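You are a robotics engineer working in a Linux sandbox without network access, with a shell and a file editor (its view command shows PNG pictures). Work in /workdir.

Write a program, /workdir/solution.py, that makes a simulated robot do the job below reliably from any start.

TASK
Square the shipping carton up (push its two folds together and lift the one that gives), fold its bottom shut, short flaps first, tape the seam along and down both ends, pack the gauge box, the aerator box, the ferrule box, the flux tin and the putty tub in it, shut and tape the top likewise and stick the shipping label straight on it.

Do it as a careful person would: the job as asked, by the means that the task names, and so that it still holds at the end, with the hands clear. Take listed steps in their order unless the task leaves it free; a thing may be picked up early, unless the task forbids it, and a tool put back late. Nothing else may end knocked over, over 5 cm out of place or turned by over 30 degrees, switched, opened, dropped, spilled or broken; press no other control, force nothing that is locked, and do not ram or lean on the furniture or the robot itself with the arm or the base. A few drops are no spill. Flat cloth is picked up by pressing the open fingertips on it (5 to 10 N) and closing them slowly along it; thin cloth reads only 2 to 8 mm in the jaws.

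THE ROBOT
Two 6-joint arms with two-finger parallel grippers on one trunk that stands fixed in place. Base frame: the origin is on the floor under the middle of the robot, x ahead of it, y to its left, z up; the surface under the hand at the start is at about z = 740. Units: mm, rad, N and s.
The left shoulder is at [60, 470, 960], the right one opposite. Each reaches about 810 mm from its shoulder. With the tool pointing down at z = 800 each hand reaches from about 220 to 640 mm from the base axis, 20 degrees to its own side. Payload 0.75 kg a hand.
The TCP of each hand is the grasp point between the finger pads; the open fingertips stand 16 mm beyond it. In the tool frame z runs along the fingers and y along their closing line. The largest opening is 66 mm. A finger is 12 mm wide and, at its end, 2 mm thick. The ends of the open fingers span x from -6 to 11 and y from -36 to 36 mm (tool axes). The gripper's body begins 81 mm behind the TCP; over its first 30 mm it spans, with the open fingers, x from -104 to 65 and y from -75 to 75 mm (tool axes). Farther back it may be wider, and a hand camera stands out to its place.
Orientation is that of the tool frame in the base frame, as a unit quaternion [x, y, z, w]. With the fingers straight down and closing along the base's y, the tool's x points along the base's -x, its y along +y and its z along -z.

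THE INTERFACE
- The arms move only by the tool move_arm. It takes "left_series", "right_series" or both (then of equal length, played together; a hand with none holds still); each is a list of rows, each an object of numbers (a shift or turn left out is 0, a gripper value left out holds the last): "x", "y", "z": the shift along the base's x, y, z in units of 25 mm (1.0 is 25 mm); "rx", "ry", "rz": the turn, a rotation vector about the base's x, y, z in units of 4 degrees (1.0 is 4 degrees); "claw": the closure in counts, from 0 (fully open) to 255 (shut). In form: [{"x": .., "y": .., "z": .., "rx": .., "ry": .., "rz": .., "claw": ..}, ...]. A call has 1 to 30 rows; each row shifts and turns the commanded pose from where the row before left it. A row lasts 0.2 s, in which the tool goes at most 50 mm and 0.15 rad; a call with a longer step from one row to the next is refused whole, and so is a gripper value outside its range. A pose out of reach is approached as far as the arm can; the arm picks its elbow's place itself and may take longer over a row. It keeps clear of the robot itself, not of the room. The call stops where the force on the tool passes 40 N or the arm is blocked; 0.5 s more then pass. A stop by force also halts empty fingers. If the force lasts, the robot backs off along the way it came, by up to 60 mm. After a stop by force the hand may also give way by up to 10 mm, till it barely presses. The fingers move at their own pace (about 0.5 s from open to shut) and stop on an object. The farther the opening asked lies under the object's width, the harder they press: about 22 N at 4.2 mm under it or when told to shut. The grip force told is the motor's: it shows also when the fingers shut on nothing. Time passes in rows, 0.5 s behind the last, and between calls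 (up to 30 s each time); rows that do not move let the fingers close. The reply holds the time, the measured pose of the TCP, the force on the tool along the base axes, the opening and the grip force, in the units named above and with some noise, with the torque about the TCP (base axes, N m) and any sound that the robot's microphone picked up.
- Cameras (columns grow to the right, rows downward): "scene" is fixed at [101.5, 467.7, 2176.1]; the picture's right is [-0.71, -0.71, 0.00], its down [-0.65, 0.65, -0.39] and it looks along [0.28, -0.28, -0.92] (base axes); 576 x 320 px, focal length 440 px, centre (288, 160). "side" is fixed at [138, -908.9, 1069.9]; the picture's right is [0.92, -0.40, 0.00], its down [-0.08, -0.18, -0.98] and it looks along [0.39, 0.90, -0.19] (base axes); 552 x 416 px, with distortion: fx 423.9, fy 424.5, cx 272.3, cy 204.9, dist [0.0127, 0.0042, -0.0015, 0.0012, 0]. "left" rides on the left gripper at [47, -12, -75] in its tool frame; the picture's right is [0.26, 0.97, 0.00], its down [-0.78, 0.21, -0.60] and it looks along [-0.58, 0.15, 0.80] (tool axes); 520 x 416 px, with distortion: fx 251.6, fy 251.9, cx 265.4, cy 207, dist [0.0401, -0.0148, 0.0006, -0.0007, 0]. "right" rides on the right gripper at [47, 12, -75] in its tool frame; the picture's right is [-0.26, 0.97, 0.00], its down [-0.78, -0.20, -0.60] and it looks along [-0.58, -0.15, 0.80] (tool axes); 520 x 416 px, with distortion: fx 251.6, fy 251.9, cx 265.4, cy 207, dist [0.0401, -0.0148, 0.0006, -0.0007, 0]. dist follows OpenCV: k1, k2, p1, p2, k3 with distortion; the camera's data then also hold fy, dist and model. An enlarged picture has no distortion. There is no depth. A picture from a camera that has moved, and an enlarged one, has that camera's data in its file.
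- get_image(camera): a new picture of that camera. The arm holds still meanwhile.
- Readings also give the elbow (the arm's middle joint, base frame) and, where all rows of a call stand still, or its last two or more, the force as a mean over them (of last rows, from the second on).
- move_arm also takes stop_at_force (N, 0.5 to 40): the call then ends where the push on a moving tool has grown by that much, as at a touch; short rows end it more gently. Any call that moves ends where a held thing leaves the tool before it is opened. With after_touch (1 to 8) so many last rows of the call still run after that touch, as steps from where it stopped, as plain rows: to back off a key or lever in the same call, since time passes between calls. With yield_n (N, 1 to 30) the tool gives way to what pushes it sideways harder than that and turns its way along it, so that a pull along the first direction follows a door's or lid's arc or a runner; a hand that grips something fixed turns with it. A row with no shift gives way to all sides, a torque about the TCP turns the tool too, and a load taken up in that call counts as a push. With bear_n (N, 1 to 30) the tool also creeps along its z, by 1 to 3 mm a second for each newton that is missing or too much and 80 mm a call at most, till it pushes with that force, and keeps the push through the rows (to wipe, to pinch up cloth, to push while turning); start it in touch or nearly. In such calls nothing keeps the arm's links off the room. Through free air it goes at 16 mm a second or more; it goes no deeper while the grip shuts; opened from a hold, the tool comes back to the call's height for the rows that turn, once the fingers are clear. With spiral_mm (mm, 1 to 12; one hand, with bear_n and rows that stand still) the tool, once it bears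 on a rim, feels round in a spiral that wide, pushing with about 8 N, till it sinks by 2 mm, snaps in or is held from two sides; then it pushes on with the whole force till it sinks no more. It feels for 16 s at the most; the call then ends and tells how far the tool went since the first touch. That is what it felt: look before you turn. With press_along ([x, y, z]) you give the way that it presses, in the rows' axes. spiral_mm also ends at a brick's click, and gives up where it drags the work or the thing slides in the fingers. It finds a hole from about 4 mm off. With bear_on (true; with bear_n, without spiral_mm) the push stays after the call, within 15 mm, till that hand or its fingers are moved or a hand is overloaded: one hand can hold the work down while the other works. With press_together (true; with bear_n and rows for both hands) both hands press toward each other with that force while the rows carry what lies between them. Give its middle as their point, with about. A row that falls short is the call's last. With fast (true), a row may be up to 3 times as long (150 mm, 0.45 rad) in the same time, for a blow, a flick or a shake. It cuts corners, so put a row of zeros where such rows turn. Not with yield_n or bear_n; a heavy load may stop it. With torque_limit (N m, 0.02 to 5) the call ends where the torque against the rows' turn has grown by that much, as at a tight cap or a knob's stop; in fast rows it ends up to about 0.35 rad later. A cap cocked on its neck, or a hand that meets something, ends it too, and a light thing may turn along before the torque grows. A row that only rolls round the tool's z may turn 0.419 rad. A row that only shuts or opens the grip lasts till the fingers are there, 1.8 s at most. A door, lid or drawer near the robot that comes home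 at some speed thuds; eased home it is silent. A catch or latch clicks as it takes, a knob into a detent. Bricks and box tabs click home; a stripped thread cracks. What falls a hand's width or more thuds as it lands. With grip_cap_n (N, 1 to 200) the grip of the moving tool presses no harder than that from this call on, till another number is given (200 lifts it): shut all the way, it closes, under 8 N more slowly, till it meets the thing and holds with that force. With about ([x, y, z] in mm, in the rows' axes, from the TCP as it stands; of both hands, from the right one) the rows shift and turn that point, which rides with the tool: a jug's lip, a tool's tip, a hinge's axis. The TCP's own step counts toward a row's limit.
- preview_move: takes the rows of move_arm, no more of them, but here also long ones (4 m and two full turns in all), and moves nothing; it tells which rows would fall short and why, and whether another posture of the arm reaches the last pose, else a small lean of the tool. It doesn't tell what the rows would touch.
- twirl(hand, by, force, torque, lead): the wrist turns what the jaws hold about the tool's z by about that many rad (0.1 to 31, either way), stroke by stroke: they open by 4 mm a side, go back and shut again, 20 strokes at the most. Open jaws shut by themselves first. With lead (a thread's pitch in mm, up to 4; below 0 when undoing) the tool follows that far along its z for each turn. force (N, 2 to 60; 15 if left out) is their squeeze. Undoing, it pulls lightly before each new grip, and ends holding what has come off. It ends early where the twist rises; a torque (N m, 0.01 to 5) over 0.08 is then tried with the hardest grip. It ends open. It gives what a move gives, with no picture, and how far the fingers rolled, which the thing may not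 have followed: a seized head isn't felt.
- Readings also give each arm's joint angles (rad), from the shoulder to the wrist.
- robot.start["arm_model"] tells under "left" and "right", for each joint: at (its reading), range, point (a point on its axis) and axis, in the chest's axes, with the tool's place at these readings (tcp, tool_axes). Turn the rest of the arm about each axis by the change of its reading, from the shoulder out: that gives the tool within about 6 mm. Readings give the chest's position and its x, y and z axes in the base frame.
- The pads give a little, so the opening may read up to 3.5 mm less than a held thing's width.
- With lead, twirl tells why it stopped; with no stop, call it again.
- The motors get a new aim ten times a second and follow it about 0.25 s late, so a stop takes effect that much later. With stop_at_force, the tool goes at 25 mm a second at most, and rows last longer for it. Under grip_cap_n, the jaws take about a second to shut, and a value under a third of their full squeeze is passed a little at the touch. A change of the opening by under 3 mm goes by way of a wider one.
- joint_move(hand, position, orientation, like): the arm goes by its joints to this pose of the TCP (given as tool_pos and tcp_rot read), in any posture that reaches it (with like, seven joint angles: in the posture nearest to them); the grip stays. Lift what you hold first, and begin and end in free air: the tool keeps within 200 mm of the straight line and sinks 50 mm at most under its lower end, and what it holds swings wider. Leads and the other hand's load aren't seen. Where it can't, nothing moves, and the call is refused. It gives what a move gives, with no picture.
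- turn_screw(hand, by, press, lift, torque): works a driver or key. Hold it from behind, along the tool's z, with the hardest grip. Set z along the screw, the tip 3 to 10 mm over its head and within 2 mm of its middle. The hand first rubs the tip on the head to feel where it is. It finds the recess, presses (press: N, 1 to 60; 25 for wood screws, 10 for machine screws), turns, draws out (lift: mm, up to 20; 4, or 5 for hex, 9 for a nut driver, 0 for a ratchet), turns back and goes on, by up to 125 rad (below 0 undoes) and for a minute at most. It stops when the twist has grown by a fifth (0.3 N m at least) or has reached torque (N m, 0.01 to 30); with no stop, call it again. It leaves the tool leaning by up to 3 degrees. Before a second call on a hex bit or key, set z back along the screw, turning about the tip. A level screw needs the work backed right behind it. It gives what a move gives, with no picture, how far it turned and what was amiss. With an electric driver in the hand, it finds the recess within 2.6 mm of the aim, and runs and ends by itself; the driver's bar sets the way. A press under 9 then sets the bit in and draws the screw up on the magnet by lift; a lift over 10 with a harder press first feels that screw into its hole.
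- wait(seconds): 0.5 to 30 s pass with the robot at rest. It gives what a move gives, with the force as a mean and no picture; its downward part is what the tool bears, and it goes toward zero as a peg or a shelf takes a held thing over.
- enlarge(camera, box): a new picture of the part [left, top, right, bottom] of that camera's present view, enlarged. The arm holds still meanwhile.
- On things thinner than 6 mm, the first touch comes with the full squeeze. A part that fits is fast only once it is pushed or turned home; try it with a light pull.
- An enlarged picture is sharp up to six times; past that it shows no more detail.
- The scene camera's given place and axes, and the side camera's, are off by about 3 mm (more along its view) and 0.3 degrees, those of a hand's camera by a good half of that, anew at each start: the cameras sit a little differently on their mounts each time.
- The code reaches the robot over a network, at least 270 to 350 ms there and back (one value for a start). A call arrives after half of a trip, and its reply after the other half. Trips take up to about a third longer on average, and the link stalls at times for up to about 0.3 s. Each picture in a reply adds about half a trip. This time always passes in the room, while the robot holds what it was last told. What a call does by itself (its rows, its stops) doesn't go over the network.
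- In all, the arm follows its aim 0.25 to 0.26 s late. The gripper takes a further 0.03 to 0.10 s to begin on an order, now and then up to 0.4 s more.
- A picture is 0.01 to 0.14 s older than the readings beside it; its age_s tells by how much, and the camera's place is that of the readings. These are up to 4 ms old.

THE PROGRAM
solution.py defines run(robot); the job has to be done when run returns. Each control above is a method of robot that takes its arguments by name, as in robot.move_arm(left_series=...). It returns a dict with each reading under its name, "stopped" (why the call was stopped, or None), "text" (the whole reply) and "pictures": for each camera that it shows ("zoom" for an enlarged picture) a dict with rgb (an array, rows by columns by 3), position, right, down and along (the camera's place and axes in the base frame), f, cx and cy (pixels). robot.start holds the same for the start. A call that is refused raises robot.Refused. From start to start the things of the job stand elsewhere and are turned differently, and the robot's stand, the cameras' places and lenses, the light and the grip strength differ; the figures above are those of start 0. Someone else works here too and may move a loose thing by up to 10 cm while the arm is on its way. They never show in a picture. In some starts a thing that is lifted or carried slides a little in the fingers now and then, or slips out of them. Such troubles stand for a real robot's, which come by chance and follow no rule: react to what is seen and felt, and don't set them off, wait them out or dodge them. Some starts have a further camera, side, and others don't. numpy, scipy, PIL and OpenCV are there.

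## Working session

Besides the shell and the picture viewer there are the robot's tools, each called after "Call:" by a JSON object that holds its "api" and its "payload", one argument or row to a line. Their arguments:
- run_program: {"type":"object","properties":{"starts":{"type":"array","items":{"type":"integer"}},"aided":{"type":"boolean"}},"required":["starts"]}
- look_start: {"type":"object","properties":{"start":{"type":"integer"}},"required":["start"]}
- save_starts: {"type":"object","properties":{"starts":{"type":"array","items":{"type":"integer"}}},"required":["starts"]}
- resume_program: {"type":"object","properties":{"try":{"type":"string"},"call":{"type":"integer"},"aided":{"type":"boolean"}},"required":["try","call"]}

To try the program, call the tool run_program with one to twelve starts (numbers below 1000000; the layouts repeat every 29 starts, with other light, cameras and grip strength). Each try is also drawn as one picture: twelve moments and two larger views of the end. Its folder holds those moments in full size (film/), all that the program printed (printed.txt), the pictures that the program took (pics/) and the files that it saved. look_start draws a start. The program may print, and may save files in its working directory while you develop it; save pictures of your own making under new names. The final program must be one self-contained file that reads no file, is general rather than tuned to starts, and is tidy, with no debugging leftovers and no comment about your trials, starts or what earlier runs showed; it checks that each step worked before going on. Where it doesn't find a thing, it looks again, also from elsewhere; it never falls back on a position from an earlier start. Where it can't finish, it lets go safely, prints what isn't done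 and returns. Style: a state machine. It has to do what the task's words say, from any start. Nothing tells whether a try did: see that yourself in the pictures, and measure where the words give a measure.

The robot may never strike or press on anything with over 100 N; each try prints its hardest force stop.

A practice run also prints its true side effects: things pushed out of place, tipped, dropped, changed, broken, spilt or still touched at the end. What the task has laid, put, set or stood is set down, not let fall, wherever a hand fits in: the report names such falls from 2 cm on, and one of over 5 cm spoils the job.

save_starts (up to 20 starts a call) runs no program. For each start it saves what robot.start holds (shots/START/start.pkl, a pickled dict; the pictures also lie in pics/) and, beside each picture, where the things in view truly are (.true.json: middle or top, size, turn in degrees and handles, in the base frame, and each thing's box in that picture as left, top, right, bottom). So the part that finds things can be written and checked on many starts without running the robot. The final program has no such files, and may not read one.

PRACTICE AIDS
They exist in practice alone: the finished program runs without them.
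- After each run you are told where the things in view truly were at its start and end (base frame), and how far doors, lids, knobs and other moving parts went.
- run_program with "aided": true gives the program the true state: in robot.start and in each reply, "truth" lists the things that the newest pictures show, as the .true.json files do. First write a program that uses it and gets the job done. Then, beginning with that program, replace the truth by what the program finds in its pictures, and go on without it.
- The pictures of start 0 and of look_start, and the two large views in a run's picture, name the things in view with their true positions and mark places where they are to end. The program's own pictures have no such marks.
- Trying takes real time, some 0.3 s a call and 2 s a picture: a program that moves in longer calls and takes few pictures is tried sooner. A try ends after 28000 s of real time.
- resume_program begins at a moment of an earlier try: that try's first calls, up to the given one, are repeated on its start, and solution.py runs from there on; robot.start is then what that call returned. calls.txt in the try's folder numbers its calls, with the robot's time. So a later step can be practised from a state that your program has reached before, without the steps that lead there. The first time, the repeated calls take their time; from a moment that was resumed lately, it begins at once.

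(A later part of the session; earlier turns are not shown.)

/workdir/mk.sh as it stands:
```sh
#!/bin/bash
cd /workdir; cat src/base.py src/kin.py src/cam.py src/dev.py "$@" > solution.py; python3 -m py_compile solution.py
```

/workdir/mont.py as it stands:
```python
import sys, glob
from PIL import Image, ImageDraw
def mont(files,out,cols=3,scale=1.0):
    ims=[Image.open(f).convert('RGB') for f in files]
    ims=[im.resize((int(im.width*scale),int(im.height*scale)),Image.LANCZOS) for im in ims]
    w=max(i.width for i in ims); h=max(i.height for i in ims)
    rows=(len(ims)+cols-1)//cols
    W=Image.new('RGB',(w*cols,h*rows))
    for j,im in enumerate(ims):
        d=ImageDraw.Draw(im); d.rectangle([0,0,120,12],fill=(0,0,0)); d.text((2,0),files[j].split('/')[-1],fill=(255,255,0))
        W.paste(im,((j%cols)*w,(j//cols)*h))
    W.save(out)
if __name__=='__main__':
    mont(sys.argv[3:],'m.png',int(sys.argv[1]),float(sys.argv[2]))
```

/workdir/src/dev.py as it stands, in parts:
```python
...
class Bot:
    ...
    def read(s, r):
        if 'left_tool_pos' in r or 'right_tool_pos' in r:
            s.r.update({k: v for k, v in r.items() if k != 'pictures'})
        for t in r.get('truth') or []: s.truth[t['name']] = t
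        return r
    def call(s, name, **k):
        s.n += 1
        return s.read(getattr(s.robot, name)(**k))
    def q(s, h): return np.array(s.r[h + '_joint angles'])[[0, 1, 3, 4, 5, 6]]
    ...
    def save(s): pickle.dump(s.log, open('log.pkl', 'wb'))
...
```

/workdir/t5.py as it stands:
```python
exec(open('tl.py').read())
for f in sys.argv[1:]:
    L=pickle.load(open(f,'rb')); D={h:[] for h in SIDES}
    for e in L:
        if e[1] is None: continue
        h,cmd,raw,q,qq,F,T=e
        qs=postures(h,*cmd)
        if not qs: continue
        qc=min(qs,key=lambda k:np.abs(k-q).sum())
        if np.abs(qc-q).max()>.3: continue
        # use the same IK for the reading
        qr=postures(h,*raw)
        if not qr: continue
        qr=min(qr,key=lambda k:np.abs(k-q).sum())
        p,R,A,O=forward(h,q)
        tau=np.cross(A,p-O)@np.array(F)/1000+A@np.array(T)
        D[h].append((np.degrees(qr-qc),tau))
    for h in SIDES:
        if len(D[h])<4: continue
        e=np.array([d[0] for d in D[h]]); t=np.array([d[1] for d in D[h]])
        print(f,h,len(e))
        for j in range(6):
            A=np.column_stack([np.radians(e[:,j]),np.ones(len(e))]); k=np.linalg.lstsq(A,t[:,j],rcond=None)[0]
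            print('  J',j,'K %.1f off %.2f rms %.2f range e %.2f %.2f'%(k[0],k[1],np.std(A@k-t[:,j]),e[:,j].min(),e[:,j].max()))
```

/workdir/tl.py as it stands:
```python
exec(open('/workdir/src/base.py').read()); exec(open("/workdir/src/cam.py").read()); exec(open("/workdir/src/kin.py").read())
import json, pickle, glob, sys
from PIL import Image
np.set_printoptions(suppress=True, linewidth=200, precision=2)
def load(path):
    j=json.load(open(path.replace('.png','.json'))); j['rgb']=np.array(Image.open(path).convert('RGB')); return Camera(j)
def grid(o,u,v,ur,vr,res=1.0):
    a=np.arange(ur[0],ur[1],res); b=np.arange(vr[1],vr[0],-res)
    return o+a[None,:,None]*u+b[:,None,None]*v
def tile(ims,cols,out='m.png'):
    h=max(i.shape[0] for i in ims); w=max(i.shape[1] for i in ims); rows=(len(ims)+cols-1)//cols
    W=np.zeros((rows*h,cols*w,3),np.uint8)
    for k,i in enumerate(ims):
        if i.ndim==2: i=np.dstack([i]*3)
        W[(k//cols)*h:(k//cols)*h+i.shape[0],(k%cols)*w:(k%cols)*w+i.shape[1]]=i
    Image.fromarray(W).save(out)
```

Call:
{"api": "run_program", "payload": {
  "starts": [18,15,7],
  "aided": true
}}

```text
start 18: the program ran to its end; ended at 102 s after 43 calls; force stops 0; side effects: none; picture: runs/011_start18/film.png
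truly, at the start (base frame, mm): shipping carton middle [465.0, 8.0, 742.0], turned -96.0 degrees; gauge box middle [347.0, 232.0, 758.0], turned -14.0 degrees; shipping carton inside top [420.0, 13.0, 828.0], turned -96.0 degrees; aerator box middle [398.0, 384.0, 755.0], turned -115.0 degrees; ferrule box middle [450.0, 286.0, 754.0], turned 101.0 degrees; flux tin middle [625.0, 279.0, 752.0], turned -6.0 degrees; putty tub middle [608.0, 358.0, 759.0], turned -124.0 degrees; shipping label middle [695.0, -375.0, 815.0], turned -90.0 degrees; shipping carton back bottom flap middle [353.0, -151.0, 752.0], turned to 0.0 degrees (shut 90.0, open 0.0); shipping carton right bottom flap middle [353.0, -186.0, 745.0], turned to -0.0 degrees (shut 90.0, open 0.0); shipping carton front bottom flap middle [371.0, 18.0, 742.0], turned to 0.0 degrees (shut 90.0, open 0.0); shipping carton left bottom flap middle [379.0, 53.0, 749.0], turned to 0.0 degrees (shut 90.0, open 0.0); shipping carton back wall middle [446.0, -161.0, 752.0], turned to 178.0 degrees (shut 90.0, open 0.0); shipping carton right wall middle [442.0, -196.0, 745.0], turned to 2.0 degrees (shut 90.0, open 0.0); shipping carton left wall middle [468.0, 43.0, 749.0], turned to 2.0 degrees (shut 90.0, open 0.0); shipping carton back top flap middle [539.0, -171.0, 752.0], turned to 0.0 degrees (shut 90.0, open 0.0)
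truly, at the end (base frame, mm): shipping carton middle [443.0, 38.0, 742.0], turned -94.0 degrees; gauge box middle [358.0, 292.0, 758.0], turned -5.0 degrees; shipping carton inside top [399.0, 41.0, 829.0], turned -94.0 degrees; aerator box middle [398.0, 384.0, 755.0], turned -115.0 degrees; ferrule box middle [453.0, 297.0, 754.0], turned 98.0 degrees; flux tin middle [625.0, 279.0, 752.0], turned -6.0 degrees; putty tub middle [608.0, 358.0, 759.0], turned -124.0 degrees; shipping label middle [695.0, -375.0, 815.0], turned -90.0 degrees; shipping carton back wall middle [431.0, -131.0, 752.0], turned to 178.0 degrees (shut 90.0, open 0.0); shipping carton right wall middle [428.0, -166.0, 745.0], turned to 2.0 degrees (shut 90.0, open 0.0); shipping carton right top flap middle [518.0, -173.0, 745.0], turned to 0.0 degrees (shut 90.0, open 0.0); shipping carton back top flap middle [524.0, -138.0, 751.0], turned to 0.3 degrees (shut 90.0, open 0.0); shipping carton right bottom flap middle [339.0, -160.0, 745.0], turned to -0.1 degrees (shut 90.0, open 0.0); shipping carton back bottom flap middle [337.0, -124.0, 751.0], turned to 0.4 degrees (shut 90.0, open 0.0); shipping carton left wall middle [446.0, 73.0, 749.0], turned to 2.0 degrees (shut 90.0, open 0.0); shipping carton left top flap middle [535.0, 67.0, 749.0], turned to -0.4 degrees (shut 90.0, open 0.0)
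truly, parts that move: shipping carton back bottom flap turns from 90 (shut) to 0 (open) degrees: 0 at the start, 0 to 0.4 on the way, 0.4 at the end; shipping carton right bottom flap turns from 90 (shut) to 0 (open) degrees: -0 at the start, -0.1 to -0 on the way, -0.1 at the end; shipping carton front bottom flap turns from 90 (shut) to 0 (open) degrees: 0 at the start, -0.1 to 0 on the way, -0.1 at the end; shipping carton left bottom flap turns from 90 (shut) to 0 (open) degrees: 0 at the start, 0 to 0 on the way, 0 at the end; shipping carton back wall turns from 90 (shut) to 0 (open) degrees: 178 at the start, 178 to 178 on the way, 178 at the end; shipping carton right wall turns from 90 (shut) to 0 (open) degrees: 2 at the start, 2 to 2 on the way, 2 at the end; shipping carton left wall turns from 90 (shut) to 0 (open) degrees: 2 at the start, 2 to 2 on the way, 2 at the end; shipping carton back top flap turns from 90 (shut) to 0 (open) degrees: 0 at the start, 0 to 0.3 on the way, 0.3 at the end
9.0], -96.0, 8]
[18] push30 l p[469.  85. 759.] e[-5. -9.  2.] r[ 0.  0. -2.] F[-5.  9. 25.] T[-0.2 -0.1  0.1] w66.0
[18] push30 r p[ 418. -288.  817.] e[-15.  29.  13.] r[6. 2. 3.] F[ -2. -19.  -0.] T[ 0.4 -0.2  0.1] w27.8
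    bb=0 bt=0 bw=178 fb=0 ft=0 lb=0 lt=0 lw=2 rb=-0 rt=-0 rw=2 [[440.0, -37.0, 762.0], -97.0, 10]
[20] push34 l p[470.  86. 759.] e[-4. -8.  2.] r[ 0.  0. -2.] F[-4. 10. 26.] T[-0.2 -0.1  0. ] w66.0
[20] push34 r p[ 418. -282.  821.] e[-15.  36.  17.] r[7. 2. 3.] F[ -4. -20.   1.] T[ 0.6 -0.2 -0.2] w28.1
    bb=0 bt=0 bw=178 fb=0 ft=0 lb=0 lt=0 lw=2 rb=-0 rt=-0 rw=2 [[440.0, -36.0, 764.0], -97.0, 11]
[22] arc45 l p[470.  86. 759.] e[-4. -8.  2.] r[ 0.  0. -2.] F[-4.  8. 25.] T[-0.2 -0.2  0. ] w66.1
[22] arc45 r p[ 433. -274.  869.] e[-4.  2. -2.] r[1. 1. 0.] F[ 0. -4. -4.] T[ 0.3 -0.   0.2] w26.1
    bb=0 bt=0 bw=178 fb=0 ft=0 lb=0 lt=0 lw=2 rb=-0 rt=-0 rw=2 [[444.0, -34.0, 779.0], -95.0, 18]
[24] arc74 l p[471.  87. 759.] e[-3. -7.  1.] r[ 0.  0. -2.] F[-3. 10. 22.] T[-0.  -0.3  0.3] w65.9
[24] arc74 r p[ 458. -232.  917.] e[ 13. -25.   5.] r[ 0. -1. -3.] F[ -8. -23.  10.] T[0.8 0.3 1. ] w28.6
    bb=0 bt=0 bw=178 fb=0 ft=0 lb=0 lt=-0 lw=2 rb=-0 rt=-0 rw=2 [[449.0, -27.0, 800.0], -93.0, 28]
[27] alone l p[496. 257. 985.] e[ 4. -6. -2.] r[-0.  2. -0.] F[-1. -0. -5.] T[-0.  -0.1 -0. ] w65.8
[27] alone r p[ 447. -200.  914.] e[ 2.  2. -0.] r[ 1.  0. -1.] F[-2. -3.  6.] T[ 1.5 -0.5 -0.3] w29.7
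    bb=0 bt=0 bw=178 fb=0 ft=2 lb=0 lt=-2 lw=2 rb=-0 rt=-0 rw=2 [[440.0, 6.0, 800.0], -93.0, 28]
[29] over125 r p[468. -81. 884.] e[  9. -13.  -7.] r[-0.  1. -1.] F[-4. -6.  8.] T[ 2.1 -0.5 -0.2] w55.9
    bb=0 bt=0 bw=178 fb=0 ft=2 lb=0 lt=-1 lw=2 rb=-0 rt=-0 rw=2 [[469.0, 143.0, 788.0], -94.0, 22]
STOP stopped in row 19 (right hand): the held thing left the tool; the comm
[31] back r p[ 436. -216.  896.] e[0. 0. 0.] r[0. 0. 0.] F[-4. -3. -1.] T[0.1 0.  0.1] w24.9
    bb=0 bt=0 bw=178 fb=0 ft=1 lb=0 lt=-1 lw=2 rb=-0 rt=0 rw=2 [[443.0, 38.0, 742.0], -94.0, 0]
[37] over145 r p[468. -47. 833.] e[  4. -20. -20.] r[-4.  2.  0.] F[-4. -5.  1.] T[-0.   0.   0.1] w24.9
    bb=0 bt=0 bw=178 fb=0 ft=0 lb=0 lt=-0 lw=2 rb=-0 rt=0 rw=2 [[443.0, 38.0, 742.0], -94.0, 0]
[39] back r p[ 446. -161.  906.] e[ -3.   0. -13.] r[-1.  1.  1.] F[ 7.  6. -3.] T[-0.  -0.  -0.1] w24.9
    bb=0 bt=0 bw=178 fb=-0 ft=0 lb=0 lt=-0 lw=2 rb=-0 rt=0 rw=2 [[443.0, 38.0, 742.0], -94.0, 0]
    bb=0 bt=0 bw=178 fb=-0 ft=0 lb=0 lt=-0 lw=2 rb=-0 rt=0 rw=2 [[443.0, 38.0, 742.0], -94.0, 0]

start 15: the program ran to its end; ended at 74 s after 37 calls; force stops 0; side effects: sold carton left is still touched; sold gun is still touched; picture: runs/011_start15/film.png
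truly, at the start (base frame, mm): shipping carton middle [488.0, -7.0, 742.0], turned -87.0 degrees; gauge box middle [335.0, 358.0, 758.0], turned 168.0 degrees; shipping carton inside top [443.0, -10.0, 828.0], turned -87.0 degrees; aerator box middle [601.0, 275.0, 755.0], turned -17.0 degrees; ferrule box middle [498.0, 234.0, 754.0], turned 122.0 degrees; flux tin middle [503.0, 367.0, 752.0], turned -37.0 degrees; putty tub middle [379.0, 246.0, 759.0], turned 8.0 degrees; shipping label middle [698.0, -391.0, 815.0], turned -83.0 degrees; shipping carton front bottom flap middle [394.0, -12.0, 742.0], turned to 0.0 degrees (shut 90.0, open 0.0); shipping carton left bottom flap middle [396.0, 23.0, 749.0], turned to 0.0 degrees (shut 90.0, open 0.0); shipping carton back bottom flap middle [402.0, -182.0, 752.0], turned to 0.0 degrees (shut 90.0, open 0.0); shipping carton left wall middle [486.0, 28.0, 749.0], turned to 2.0 degrees (shut 90.0, open 0.0); shipping carton right bottom flap middle [408.0, -217.0, 745.0], turned to -0.0 degrees (shut 90.0, open 0.0); shipping carton back wall middle [496.0, -177.0, 752.0], turned to 178.0 degrees (shut 90.0, open 0.0); shipping carton right wall middle [498.0, -212.0, 745.0], turned to 2.0 degrees (shut 90.0, open 0.0); shipping carton left top flap middle [576.0, 32.0, 749.0], turned to 0.0 degrees (shut 90.0, open 0.0)
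truly, at the end (base frame, mm): gauge box middle [335.0, 358.0, 758.0], turned 168.0 degrees; shipping carton inside top [448.0, -14.0, 828.0], turned -87.0 degrees; aerator box middle [601.0, 275.0, 755.0], turned -17.0 degrees; ferrule box middle [498.0, 234.0, 754.0], turned 122.0 degrees; flux tin middle [503.0, 367.0, 752.0], turned -37.0 degrees; putty tub middle [379.0, 246.0, 759.0], turned 8.0 degrees; shipping label middle [698.0, -391.0, 815.0], turned -83.0 degrees; shipping carton left wall middle [491.0, 23.0, 748.0], turned to 2.0 degrees (shut 90.0, open 0.0); shipping carton left bottom flap middle [401.0, 19.0, 748.0], turned to 0.0 degrees (shut 90.0, open 0.0); red tape gun middle [502.0, -292.0, 1152.0], turned -101.0 degrees; shipping carton front bottom flap middle [399.0, -16.0, 742.0], turned to 0.1 degrees (shut 90.0, open 0.0); shipping carton left top flap middle [581.0, 27.0, 748.0], turned to 0.0 degrees (shut 90.0, open 0.0); shipping carton front top flap middle [586.0, -8.0, 742.0], turned to 0.1 degrees (shut 90.0, open 0.0); shipping carton back wall middle [500.0, -182.0, 752.0], turned to 178.0 degrees (shut 90.0, open 0.0); shipping carton back bottom flap middle [407.0, -186.0, 752.0], turned to 0.0 degrees (shut 90.0, open 0.0); shipping carton back top flap middle [594.0, -178.0, 751.0], turned to 0.0 degrees (shut 90.0, open 0.0)
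truly, parts that move: shipping carton front bottom flap turns from 90 (shut) to 0 (open) degrees: 0 at the start, 0 to 0.1 on the way, 0.1 at the end; shipping carton left bottom flap turns from 90 (shut) to 0 (open) degrees: 0 at the start, 0 to 0 on the way, 0 at the end; shipping carton back bottom flap turns from 90 (shut) to 0 (open) degrees: 0 at the start, 0 to 0 on the way, 0 at the end; shipping carton left wall turns from 90 (shut) to 0 (open) degrees: 2 at the start, 2 to 2 on the way, 2 at the end; shipping carton right bottom flap turns from 90 (shut) to 0 (open) degrees: -0 at the start, -0 to -0 on the way, -0 at the end; shipping carton back wall turns from 90 (shut) to 0 (open) degrees: 178 at the start, 178 to 178 on the way, 178 at the end; shipping carton right wall turns from 90 (shut) to 0 (open) degrees: 2 at the start, 2 to 2 on the way, 2 at the end; shipping carton left top flap turns from 90 (shut) to 0 (open) degrees: 0 at the start, 0 to 0 on the way, 0 at the end
JUMP right [ 376.2  -520.26  840.64] [-0.29 -0.14  2.56  0.83  0.33 -1.17] [-0.36 -0.    2.62  1.79  0.34 -2.23]
[9] shut r p[ 393. -517.  768.] e[-2.  1.  1.] r[1. 1. 1.] F[1. 2. 0.] T[-0.2 -0.  -0.2] w21.9
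{'name': 'red tape gun', 'centre': [443.0, -486.0, 882.0], 'size': [307.0, 125.0, 58.0], 'yaw': 12.0, 'tilt': 4, 'foot_top_z': [842.0, 922.0], 'handles': [[355.0, -522.0, 888.0]]}
[-151.29  -31.66  129.7 ] [[-0.75  0.02 -0.66]
 [ 0.01  1.    0.03]
 [ 0.66  0.02 -0.75]]
JUMP right [ 545.59 -449.49 1075.59] [-0.07 -0.05  1.83  0.33  0.57 -3.1 ] [-0.03 -0.05  1.81 -2.86 -0.53  0.02]
[17] above r p[ 507. -344.  976.] e[-0. -0. -0.] r[-2.  4. -2.] F[  1.  -1. -10.] T[ 0.1 -0.2  0. ] w21.8
    {'red tape gun': ([498.0, -355.0, 912.0], 121.0, 85)}
[19] press r p[ 506. -346.  962.] e[-1. -3.  6.] r[-4.  3.  0.] F[ 3.  0. 11.] T[ 0.5  0.1 -0. ] w21.9
    {'red tape gun': ([497.0, -358.0, 899.0], 125.0, 85)}
[21] roll20 r p[ 508. -331.  961.] e[ 2. -7.  5.] r[-4.  3. -1.] F[-3. -3.  7.] T[ 0.6 -0.   0.1] w22.0
[22] roll50 r p[ 507. -302.  961.] e[ 3. -8.  5.] r[-4.  3. -1.] F[-4. -4.  6.] T[0.6 0.  0.1] w22.0
[23] roll90 r p[ 506. -260.  961.] e[ 3. -7.  5.] r[-4.  2. -1.] F[-4. -4.  8.] T[0.6 0.1 0.1] w22.0
    {'red tape gun': ([497.0, -272.0, 898.0], 126.0, 84)}
[26] lift r p[ 501. -214.  986.] e[ 1. -1. -0.] r[-2.  3. -2.] F[-6. -6. -5.] T[ 0.1 -0.1  0. ] w22.1
    {'red tape gun': ([494.0, -225.0, 922.0], 120.0, 85)}
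JUMP right [ 506.58 -258.67  960.29] [ 0.44  0.1   2.08 -0.57  0.08 -1.94] [ 0.41  0.1   2.1  -2.43  0.02 -0.07]
[28] phi45 r p[ 503. -269.  947.] e[-1. 19. 34.] r[-15.   2.  -1.] F[ 2. -1.  1.] T[-0.1  0.2  0. ] w22.0
    {'red tape gun': ([495.0, -255.0, 885.0], 99.0, 85)}
[30] phi70 r p[ 503. -270.  946.] e[-2. 40. 93.] r[-39.   2.  -1.] F[-2. -0. -1.] T[-0.1 -0.1 -0.1] w21.4
    {'red tape gun': ([495.0, -256.0, 884.0], 99.0, 85)}
[32] phi90 r p[ 504. -270.  944.] e[ -1.  31. 146.] r[-59.   2.  -0.] F[0. 0. 0.] T[-0.1  0.2  0. ] w21.4
    {'red tape gun': ([495.0, -255.0, 883.0], 99.0, 85)}
[34] away r p[ 505. -260. 1210.] e[  1.  31. 157.] r[-56.  -0.  -5.] F[ -7.  -7. -11.] T[ 0.4 -0.1  0. ] w21.4
    {'red tape gun': ([502.0, -292.0, 1152.0], -101.0, 89)}

start 7: the program ran to its end; ended at 106 s after 63 calls; force stops 14, the hardest at 70 N; side effects: none; picture: runs/011_start7/film.png
truly, at the start (base frame, mm): shipping carton middle [475.0, 35.0, 742.0], turned -90.0 degrees; gauge box middle [387.0, 424.0, 758.0], turned 47.0 degrees; shipping carton inside top [430.0, 35.0, 828.0], turned -90.0 degrees; aerator box middle [664.0, 185.0, 755.0], turned -111.0 degrees; ferrule box middle [496.0, 188.0, 754.0], turned 176.0 degrees; flux tin middle [501.0, 453.0, 752.0], turned 144.0 degrees; putty tub middle [329.0, 314.0, 759.0], turned 79.0 degrees; shipping label middle [695.0, -325.0, 815.0], turned -90.0 degrees; shipping carton back bottom flap middle [381.0, -135.0, 752.0], turned to 0.0 degrees (shut 90.0, open 0.0); shipping carton front bottom flap middle [381.0, 35.0, 742.0], turned to 0.0 degrees (shut 90.0, open 0.0); shipping carton left bottom flap middle [385.0, 70.0, 749.0], turned to 0.0 degrees (shut 90.0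, open 0.0); shipping carton back wall middle [475.0, -135.0, 752.0], turned to 178.0 degrees (shut 90.0, open 0.0); shipping carton left wall middle [475.0, 70.0, 749.0], turned to 2.0 degrees (shut 90.0, open 0.0); shipping carton back top flap middle [569.0, -135.0, 752.0], turned to 0.0 degrees (shut 90.0, open 0.0); shipping carton front top flap middle [569.0, 35.0, 742.0], turned to 0.0 degrees (shut 90.0, open 0.0); shipping carton left top flap middle [565.0, 70.0, 749.0], turned to 0.0 degrees (shut 90.0, open 0.0)
truly, at the end (base frame, mm): shipping carton middle [475.0, 35.0, 742.0], turned -90.0 degrees; gauge box middle [387.0, 424.0, 758.0], turned 47.0 degrees; shipping carton inside top [430.0, 35.0, 828.0], turned -90.0 degrees; aerator box middle [664.0, 185.0, 755.0], turned -111.0 degrees; ferrule box middle [496.0, 188.0, 754.0], turned 176.0 degrees; flux tin middle [501.0, 453.0, 752.0], turned 144.0 degrees; putty tub middle [329.0, 314.0, 759.0], turned 79.0 degrees; shipping label middle [697.0, -325.0, 815.0], turned -90.0 degrees; shipping carton back wall middle [475.0, -135.0, 752.0], turned to 178.0 degrees (shut 90.0, open 0.0); red tape gun middle [494.0, -441.0, 769.0], turned 10.0 degrees; shipping carton back bottom flap middle [381.0, -135.0, 752.0], turned to 0.0 degrees (shut 90.0, open 0.0); shipping carton back top flap middle [569.0, -135.0, 752.0], turned to 0.0 degrees (shut 90.0, open 0.0); shipping carton left wall middle [475.0, 70.0, 749.0], turned to 2.0 degrees (shut 90.0, open 0.0); shipping carton front bottom flap middle [381.0, 35.0, 742.0], turned to 0.0 degrees (shut 90.0, open 0.0); shipping carton front top flap middle [569.0, 35.0, 742.0], turned to 0.0 degrees (shut 90.0, open 0.0); shipping carton left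 bottom flap middle [385.0, 70.0, 749.0], turned to 0.0 degrees (shut 90.0, open 0.0)
truly, parts that move: shipping carton back bottom flap turns from 90 (shut) to 0 (open) degrees: 0 at the start, 0 to 0 on the way, 0 at the end; shipping carton front bottom flap turns from 90 (shut) to 0 (open) degrees: 0 at the start, 0 to 0 on the way, 0 at the end; shipping carton left bottom flap turns from 90 (shut) to 0 (open) degrees: 0 at the start, 0 to 0 on the way, 0 at the end; shipping carton back wall turns from 90 (shut) to 0 (open) degrees: 178 at the start, 178 to 178 on the way, 178 at the end; shipping carton left wall turns from 90 (shut) to 0 (open) degrees: 2 at the start, 2 to 2 on the way, 2 at the end; shipping carton back top flap turns from 90 (shut) to 0 (open) degrees: 0 at the start, 0 to 0 on the way, 0 at the end; shipping carton front top flap turns from 90 (shut) to 0 (open) degrees: 0 at the start, 0 to 0 on the way, 0 at the end; shipping carton left top flap turns from 90 (shut) to 0 (open) degrees: 0 at the start, 0 to 0 on the way, 0 at the end
topped in row 5 (right hand): the force on the tool passed its limit 
JUMP right [ 388.3  -341.16  752.47] [ 0.35  0.45  2.59  3.06  0.63 -2.81] [ 0.36  0.47  2.58 -0.07 -0.65  0.33]
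STOP stopped in row 3 (right hand): the force on the tool passed its limit 
JUMP right [ 388.83 -340.42  760.16] [ 0.35  0.45  2.59  3.07  0.65 -2.81] [ 0.36  0.44  2.59 -0.06 -0.63  0.34]
JUMP right [ 402.98 -336.71  882.34] [ 0.37 -0.08  2.56 -0.26 -0.08  0.55] [ 0.39 -0.05  2.52  0.41 -0.08 -0.22]
JUMP right [ 778.06 -312.88  813.71] [ 0.4   0.69  1.95  0.55 -0.72 -1.9 ] [ 0.29  1.12  0.97  1.17 -0.29 -2.67]
UNREACH right [ 907.81 -304.57  812.11] [ 0.29  1.12  0.97  1.17 -0.29 -2.67]
UNREACH right [ 914.96 -304.57  811.82] [ 0.29  1.12  0.97  1.17 -0.29 -2.67]
STOP stopped in row 4 (right hand): the force on the tool passed its limit 
[43] shut r p[ 633. -318.  809.] e[-0. -0. -0.] r[-0.  0.  0.] F[ 1. -0. -3.] T[-0.  -0.1 -0. ] w0.0
[45] up r p[ 622. -319.  821.] e[-1. -1. -3.] r[-0.  0. -0.] F[ 8.  1. -6.] T[ 0.  -0.1 -0. ] w0.0
{'name': 'shipping label', 'centre': [697.0, -325.0, 815.0], 'size': [76.0, 114.0, 0.0], 'yaw': -90.0, 'tilt': 0, 'foot_top_z': [815.0, 816.0]}
[47] off r p[ 523. -318.  878.] e[-0. -0.  4.] r[-0. -0.  0.] F[ 8. -0. -4.] T[0.  0.1 0.1] w0.0
{'name': 'shipping label', 'centre': [697.0, -325.0, 815.0], 'size': [76.0, 114.0, 0.0], 'yaw': -90.0, 'tilt': 0, 'foot_top_z': [815.0, 816.0]}
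JUMP right [ 520.05 -310.98  872.25] [ 0.29  0.28  2.06  0.8   0.12 -0.61] [ 0.29  0.28  2.1   1.77  0.1  -1.67]
{'name': 'shipping label', 'centre': [697.0, -325.0, 815.0], 'size': [76.0, 114.0, 0.0], 'yaw': -90.0, 'tilt': 0, 'foot_top_z': [815.0, 816.0]}
[52] laid r p[ 501. -274.  859.] e[  26. -109.   85.] r[ 41.  53. -90.] F[-5. -1.  4.] T[-0.   0.1 -0.1] w0.0
{'name': 'shipping label', 'centre': [697.0, -325.0, 815.0], 'size': [76.0, 114.0, 0.0], 'yaw': -90.0, 'tilt': 0, 'foot_top_z': [815.0, 816.0]}
UNREACH left [475.   -73.24 824.5 ] [ 0.83  1.09  0.56  0.28  1.19 -0.67]
UNREACH left [475.   -73.24 820.79] [ 0.83  1.09  0.56  0.28  1.19 -0.67]
[60] out l p[461. -46. 770.] e[-14.  27.  -2.] r[3. 3. 3.] F[-4.  7.  2.] T[-0.1 -0.1 -0. ] w40.2
[60] out r p[ 501. -315.  859.] e[  26. -110.   85.] r[ 41.  53. -89.] F[ 6.  2. -5.] T[-0.1  0.1 -0.1] w21.8
UNREACH left [475.   -73.24 792.5 ] [ 0.83  1.09  0.56  0.28  1.19 -0.67]
{'name': 'shipping label', 'centre': [697.0, -325.0, 815.0], 'size': [76.0, 114.0, 0.0], 'yaw': -90.0, 'tilt': 0, 'foot_top_z': [815.0, 816.0]}
```

```bash
cd /workdir; python3 mont.py 3 0.8 $(ls runs/011_start15/pics/*zoom.png | head -9); ls runs/011_start15/pics/*.png | xargs -n1 basename | tr '\n' ' '; cp m.png m1.png; head -24 runs/011_start18/printed.txt | cut -c1-200; python3 mont.py 3 0.7 $(ls runs/011_start18/pics/*zoom.png | head -9)
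```

```text
000_left.png 000_right.png 000_scene.png 000_side.png 002_right.png 014_scene.png 024_zoom.png 026_zoom.png 032_zoom.png 033_zoom.png 035_zoom.png 038_zoom.png 040_zoom.png 042_zoom.png 045_zoom.png 046_zoom.png 047_left.png [5] down l p[481. 153. 760.] e[1. 1. 3.] r[-0.  1. -0.] F[-8.  6. 11.] T[-0. -0.  0.] w64.6
[5] down r p[ 429. -341.  765.] e[-2. -1.  3.] r[ 1.  1. -1.] F[-9. -3. 13.] T[-0.2  0.1 -0.1] w23.6
[7] shifted l p[469.  83. 759.] e[ -5. -11.   2.] r[ 0.  0. -2.] F[ 4.  4. 23.] T[ 0.1  0.2 -0. ] w65.3
[7] shifted r p[ 430. -341.  765.] e[-1. -1.  3.] r[ 1.  1. -1.] F[-9. -2. 10.] T[-0.   0.1 -0.1] w23.6
    bb=0 bt=0 bw=178 fb=0 ft=0 lb=0 lt=0 lw=2 rb=-0 rt=-0 rw=2 [[446.0, -45.0, 742.0], -93.0, 0]
[9] touch r p[ 434. -333.  765.] e[ 2. -2.  3.] r[ 2.  0. -2.] F[-5. -8. 10.] T[-0.   0.   0.1] w24.1
[10] push10 l p[469.  83. 759.] e[ -5. -11.   2.] r[ 0.  0. -2.] F[ 2.  4. 22.] T[ 0.   0.2 -0.1] w65.4
[10] push10 r p[ 428. -317.  775.] e[-4. 11.  3.] r[2. 0. 1.] F[ 4. -5. -7.] T[-0.1 -0.2 -0.1] w25.7
    bb=0 bt=0 bw=178 fb=0 ft=0 lb=0 lt=0 lw=2 rb=-0 rt=-0 rw=2 [[443.0, -43.0, 747.0], -94.0, 3]
[12] push16 l p[469.  83. 759.] e[ -5. -11.   2.] r[ 0.  0. -2.] F[ 1.  5. 22.] T[0.  0.  0.1] w65.4
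[12] push16 r p[ 425. -310.  788.] e[-7. 15.  5.] r[3. 1. 1.] F[  4. -11.  -6.] T[ 0.  -0.2 -0. ] w26.9
    bb=0 bt=0 bw=178 fb=0 ft=0 lb=0 lt=0 lw=2 rb=-0 rt=-0 rw=2 [[442.0, -42.0, 752.0], -95.0, 5]
[14] push21 l p[469.  84. 759.] e[ -5. -11.   2.] r[ 0.  0. -2.] F[-1.  5. 23.] T[-0.1 -0.2  0.4] w65.9
[14] push21 r p[ 422. -300.  802.] e[-11.  21.   9.] r[4. 1. 2.] F[  1. -15.  -0.] T[ 0.2 -0.1 -0.1] w27.9
    bb=0 bt=0 bw=178 fb=0 ft=0 lb=0 lt=0 lw=2 rb=-0 rt=-0 rw=2 [[441.0, -40.0, 757.0], -96.0, 7]
[16] push26 l p[469.  84. 759.] e[ -5. -10.   1.] r[ 0.  0. -2.] F[ 0.  6. 24.] T[-0.1 -0.2  0.4] w65.9
[16] push26 r p[ 420. -296.  809.] e[-13.  23.  10.] r[5. 2. 2.] F[  1. -18.  -1.] T[ 0.3 -0.2  0.1] w27.5
    bb=0 bt=0 bw=178 fb=0 ft=0 lb=0 lt=0 lw=2 rb=-0 rt=-0 rw=2 [[440.0, -39.0, 759.0], -96.0, 8]
[18] push30 l p[469.  85. 759.] e[-5. -9.  2.] r[ 0.  0. -2.] F[-5.  9. 25.] T[-0.2 -0.1  0.1] w66.0
[18] push30 r p[ 418. -288.  817.] e[-15.  29.  13.] r[6. 2. 3.] F[ -2. -19.  -0.] T[ 0.4 -0.2  0.1] w27.8
    bb=0 bt=0 bw=178 fb=0 ft=0 lb=0 lt=0 lw=2 rb=-0 rt=-0 rw=2 [[440.0, -37.0, 762.0], -97.0, 10]
[20] push34 l p[470.  86. 759.] e[-4. -8.  2.] r[ 0.  0. -2.] F[-4. 10. 26.] T[-0.2 -0.1  0. ] w66.0
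[20] push34 r p[ 418. -282.  821.] e[-15.  36.  17.] r[7. 2. 3.] F[ -4. -20.   1.] T[ 0.6 -0.2 -0.2] w28.1
    bb=0 bt=0 bw=178 fb=0 ft=0 lb=0 lt=0 lw=2 rb=-0 rt=-0 rw=2 [[440.0, -36.0, 764.0], -97.0, 11]
```

View /workdir/m1.png

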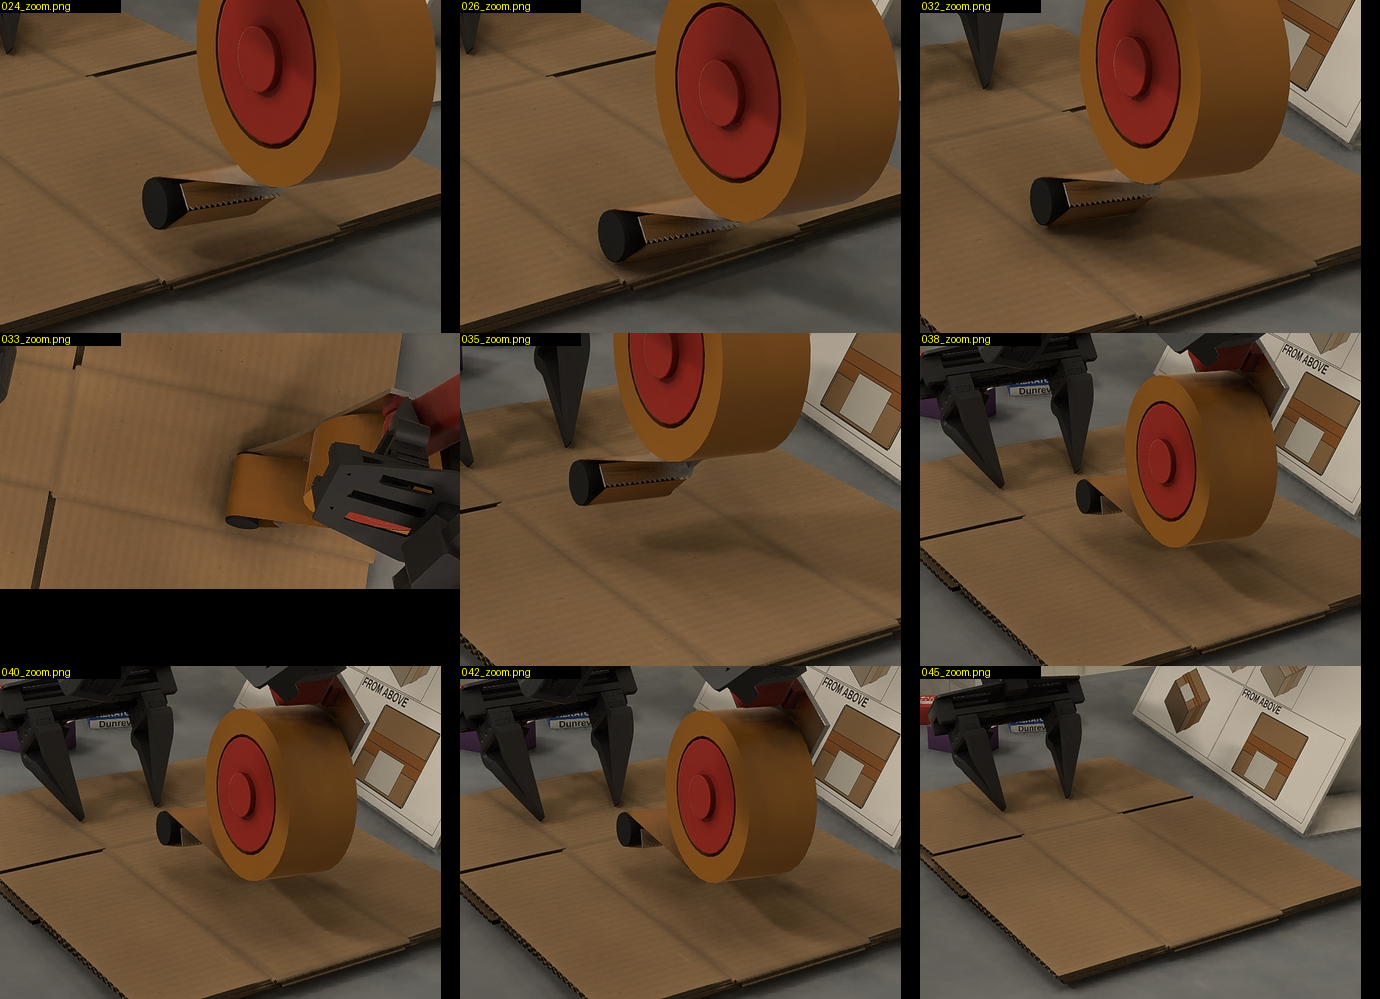

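View /workdir/m.png

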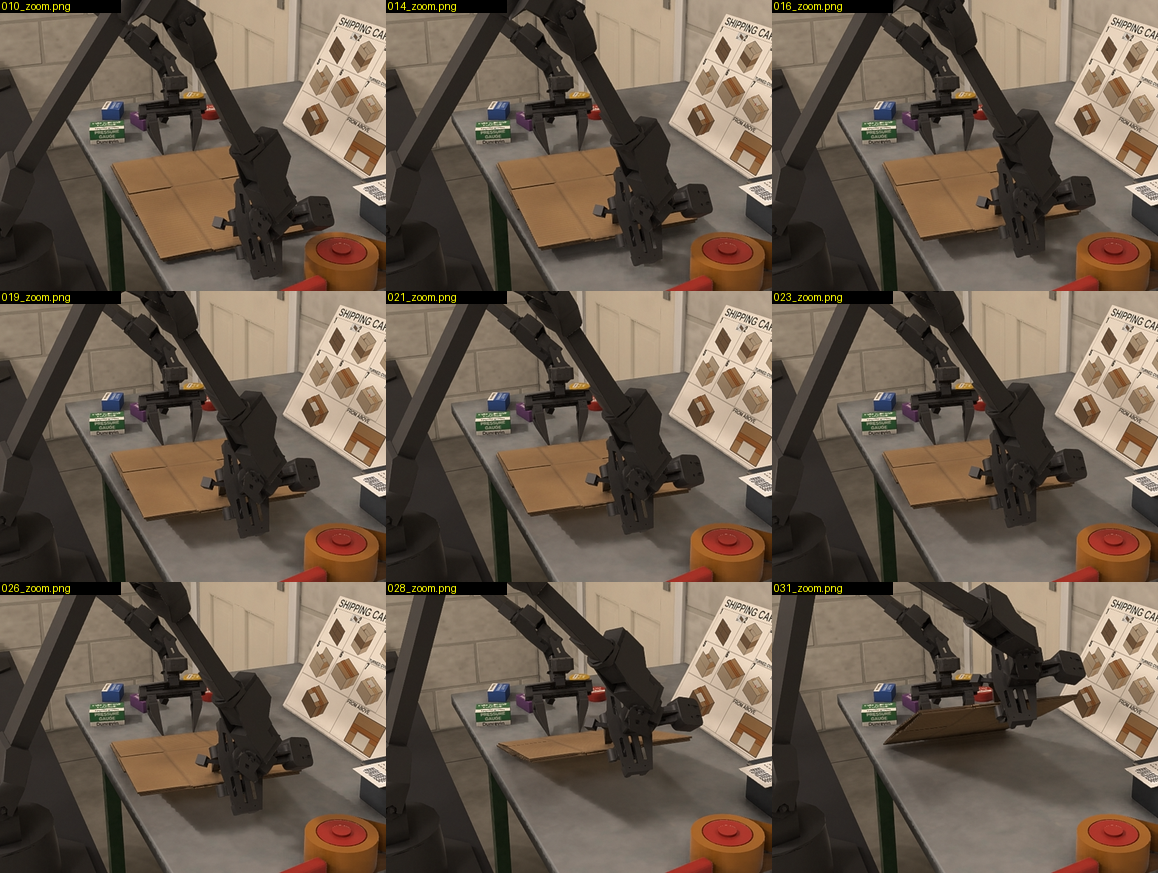

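```bash
cd /workdir; python3 - <<'E'
from PIL import Image
ims=[Image.open(f'runs/011_start15/pics/{n}_zoom.png') for n in ('026','032','038')]
print(ims[0].size)
c=[ims[0].crop((130,200,430,400)),ims[1].crop((100,160,400,360)),ims[2].crop((150,130,450,330))]
W=Image.new('RGB',(1400,934))
for i,k in enumerate(c): W.paste(k.resize((700,467),Image.LANCZOS),((i%2)*700,(i//2)*467))
W.paste(Image.open('runs/011_start15/pics/002_right.png').resize((584,467)),(700,467))
W.save('m.png')
E
cut -c1-150 runs/011_start7/printed.txt | head -30; sed -n 1,12p runs/011_start7/calls.txt | cut -c1-200
```

```text
(552, 417)
STOP stopped in row 4 (right hand): the force on the tool passed its limit 
STOP stopped in row 5 (right hand): the force on the tool passed its limit 
STOP stopped in row 4 (right hand): the force on the tool passed its limit 
STOP stopped in row 2 (right hand): the force on the tool passed its limit 
STOP stopped in row 4 (right hand): the force on the tool passed its limit 
STOP stopped in row 5 (right hand): the force on the tool passed its limit 
STOP stopped in row 2 (right hand): the force on the tool passed its limit 
JUMP right [ 390.54 -338.84  793.16] [ 0.31  0.27  2.57  2.8   0.41 -2.69] [ 0.37  0.27  2.56 -0.07 -0.37  0.34]
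STOP stopped in row 4 (right hand): the force on the tool passed its limit 
JUMP right [ 388.76 -340.88  752.69] [ 0.36  0.41  2.55  3.06  0.48 -2.81] [ 0.36  0.44  2.54 -0.07 -0.5   0.33]
STOP stopped in row 3 (right hand): the force on the tool passed its limit 
JUMP right [ 390.85 -339.12  755.48] [ 0.36  0.41  2.55  3.07  0.49 -2.81] [ 0.37  0.43  2.54 -0.06 -0.49  0.33]
STOP stopped in row 3 (right hand): the force on the tool passed its limit 
JUMP right [ 392.62 -342.46  755.41] [ 0.35  0.41  2.55  3.06  0.49 -2.8 ] [ 0.35  0.43  2.54 -0.09 -0.49  0.35]
STOP stopped in row 3 (right hand): the force on the tool passed its limit 
JUMP right [ 372.07 -347.88  741.48] [ 0.33  0.48  2.61  3.03  0.6  -2.81] [ 0.35  0.48  2.6  -0.09 -0.59  0.33]
STOP stopped in row 5 (right hand): the force on the tool passed its limit 
JUMP right [ 388.3  -341.16  752.47] [ 0.35  0.45  2.59  3.06  0.63 -2.81] [ 0.36  0.47  2.58 -0.07 -0.65  0.33]
STOP stopped in row 3 (right hand): the force on the tool passed its limit 
JUMP right [ 388.83 -340.42  760.16] [ 0.35  0.45  2.59  3.07  0.65 -2.81] [ 0.36  0.44  2.59 -0.06 -0.63  0.34]
JUMP right [ 402.98 -336.71  882.34] [ 0.37 -0.08  2.56 -0.26 -0.08  0.55] [ 0.39 -0.05  2.52  0.41 -0.08 -0.22]
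JUMP right [ 778.06 -312.88  813.71] [ 0.4   0.69  1.95  0.55 -0.72 -1.9 ] [ 0.29  1.12  0.97  1.17 -0.29 -2.67]
UNREACH right [ 907.81 -304.57  812.11] [ 0.29  1.12  0.97  1.17 -0.29 -2.67]
UNREACH right [ 914.96 -304.57  811.82] [ 0.29  1.12  0.97  1.17 -0.29 -2.67]
STOP stopped in row 4 (right hand): the force on the tool passed its limit 
[43] shut r p[ 633. -318.  809.] e[-0. -0. -0.] r[-0.  0.  0.] F[ 1. -0. -3.] T[-0.  -0.1 -0. ] w0.0
[45] up r p[ 622. -319.  821.] e[-1. -1. -3.] r[-0.  0. -0.] F[ 8.  1. -6.] T[ 0.  -0.1 -0. ] w0.0
{'name': 'shipping label', 'centre': [697.0, -325.0, 815.0], 'size': [76.0, 114.0, 0.0], 'yaw': -90.0, 'tilt': 0, 'foot_top_z': [815.0, 816.0]}
[47] off r p[ 523. -318.  878.] e[-0. -0.  4.] r[-0. -0.  0.] F[ 8. -0. -4.] T[0.  0.1 0.1] w0.0
{'name': 'shipping label', 'centre': [697.0, -325.0, 815.0], 'size': [76.0, 114.0, 0.0], 'yaw': -90.0, 'tilt': 0, 'foot_top_z': [815.0, 816.0]}
1 1.8 s move_arm
2 5.0 s move_arm
3 6.5 s move_arm
4 8.4 s move_arm
5 9.9 s move_arm
6 11.4 s move_arm
7 13.2 s move_arm
8 15.5 s move_arm
9 18.0 s move_arm
10 19.6 s move_arm
11 21.4 s move_arm
12 22.8 s move_arm
```

View /workdir/m.png

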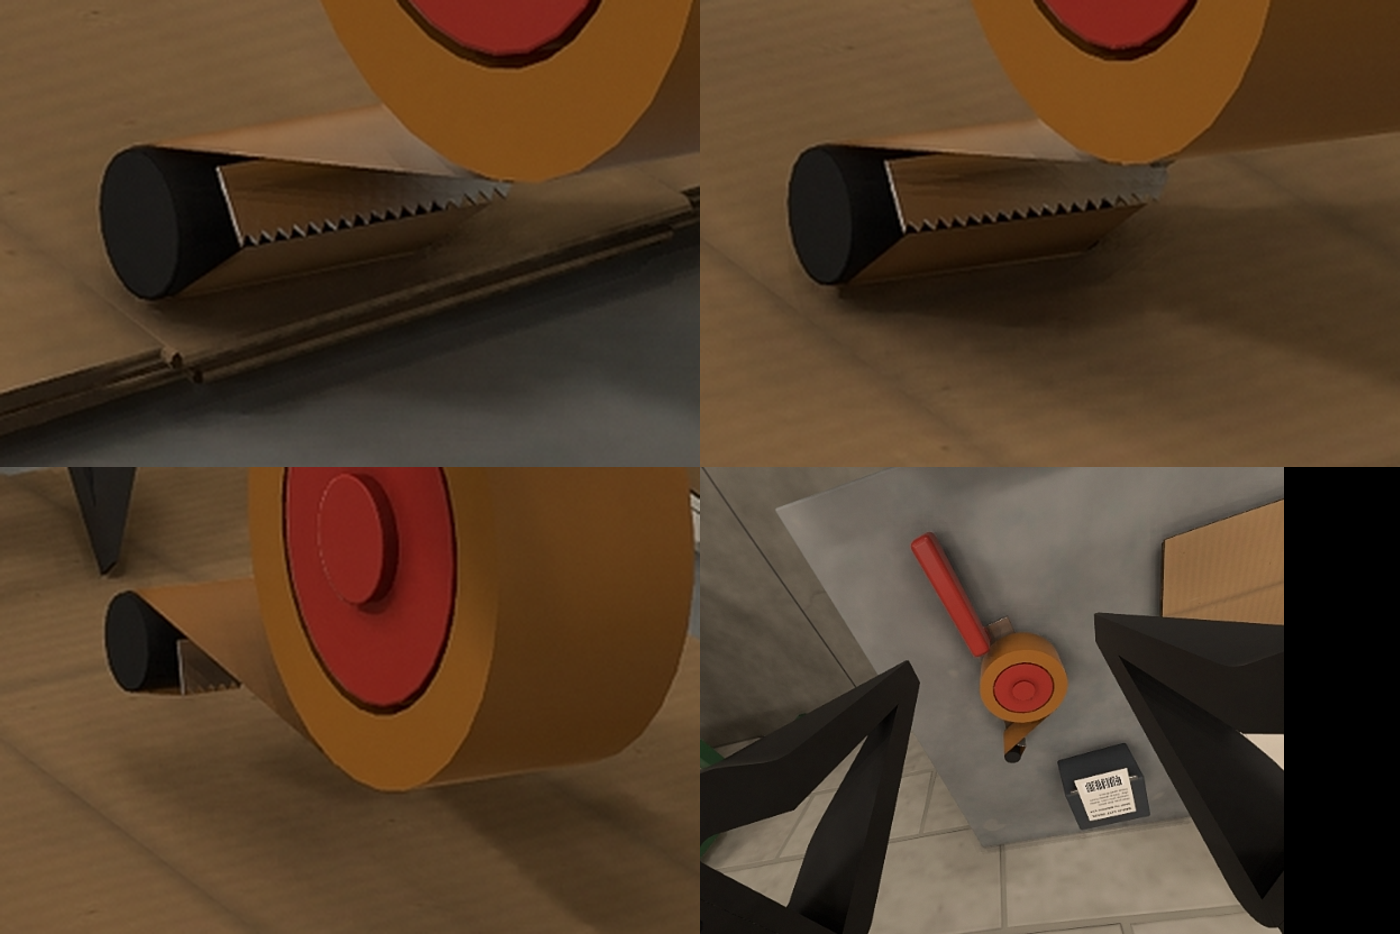

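```bash
cd /workdir; python3 t5.py runs/011_start18/log.pkl runs/011_start7/log.pkl; python3 mont.py 3 0.8 $(ls runs/011_start7/pics/*right.png | sed -n 2,4p); python3 - <<'E'
s=open('src/dev.py').read()
s=s.replace("""        s.n += 1
        return s.read(getattr(s.robot, name)(**k))""","""        s.n += 1; r = getattr(s.robot, name)(**k)
        open('texts.txt', 'a').write(f"== {s.n} {name}\\n{r['text']}\\n{ {k: v for k, v in r.items() if k not in ('text', 'pictures', 'truth') and k[:4] not in ('left', 'righ', 'ches')} }\\n")
        return s.read(r)""")
open('src/dev.py','w').write(s)
E
```

```text
runs/011_start18/log.pkl left 8
  J 0 K 101.5 off 0.98 rms 0.92 range e -1.77 0.41
  J 1 K 197.3 off -2.46 rms 1.89 range e -2.13 2.33
  J 2 K 254.9 off 1.36 rms 1.78 range e -1.22 0.27
  J 3 K 40.0 off -0.35 rms 0.52 range e -0.62 1.93
  J 4 K 4.3 off 0.84 rms 0.73 range e 1.03 2.05
  J 5 K 3.5 off -0.03 rms 0.06 range e -0.46 1.08
runs/011_start18/log.pkl right 22
  J 0 K 69.8 off 0.09 rms 0.67 range e -5.83 0.76
  J 1 K 105.7 off 0.32 rms 1.26 range e -2.21 1.43
  J 2 K 18.0 off 0.44 rms 1.37 range e -1.13 1.78
  J 3 K 35.7 off -0.67 rms 0.51 range e -0.45 1.82
  J 4 K 76.9 off -0.70 rms 1.18 range e -1.63 1.30
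  J 5 K 10.6 off -0.02 rms 0.11 range e -1.41 0.82
runs/011_start7/log.pkl right 19
  J 0 K 67.1 off 0.02 rms 0.51 range e -3.23 2.54
  J 1 K 158.5 off -0.58 rms 2.08 range e -3.17 0.98
  J 2 K 133.8 off -0.79 rms 2.47 range e -1.93 1.11
  J 3 K 25.1 off 0.05 rms 0.84 range e -4.07 3.17
  J 4 K 68.6 off -0.05 rms 1.21 range e -1.00 3.63
  J 5 K -0.0 off 0.03 rms 0.09 range e -1.40 3.96
```

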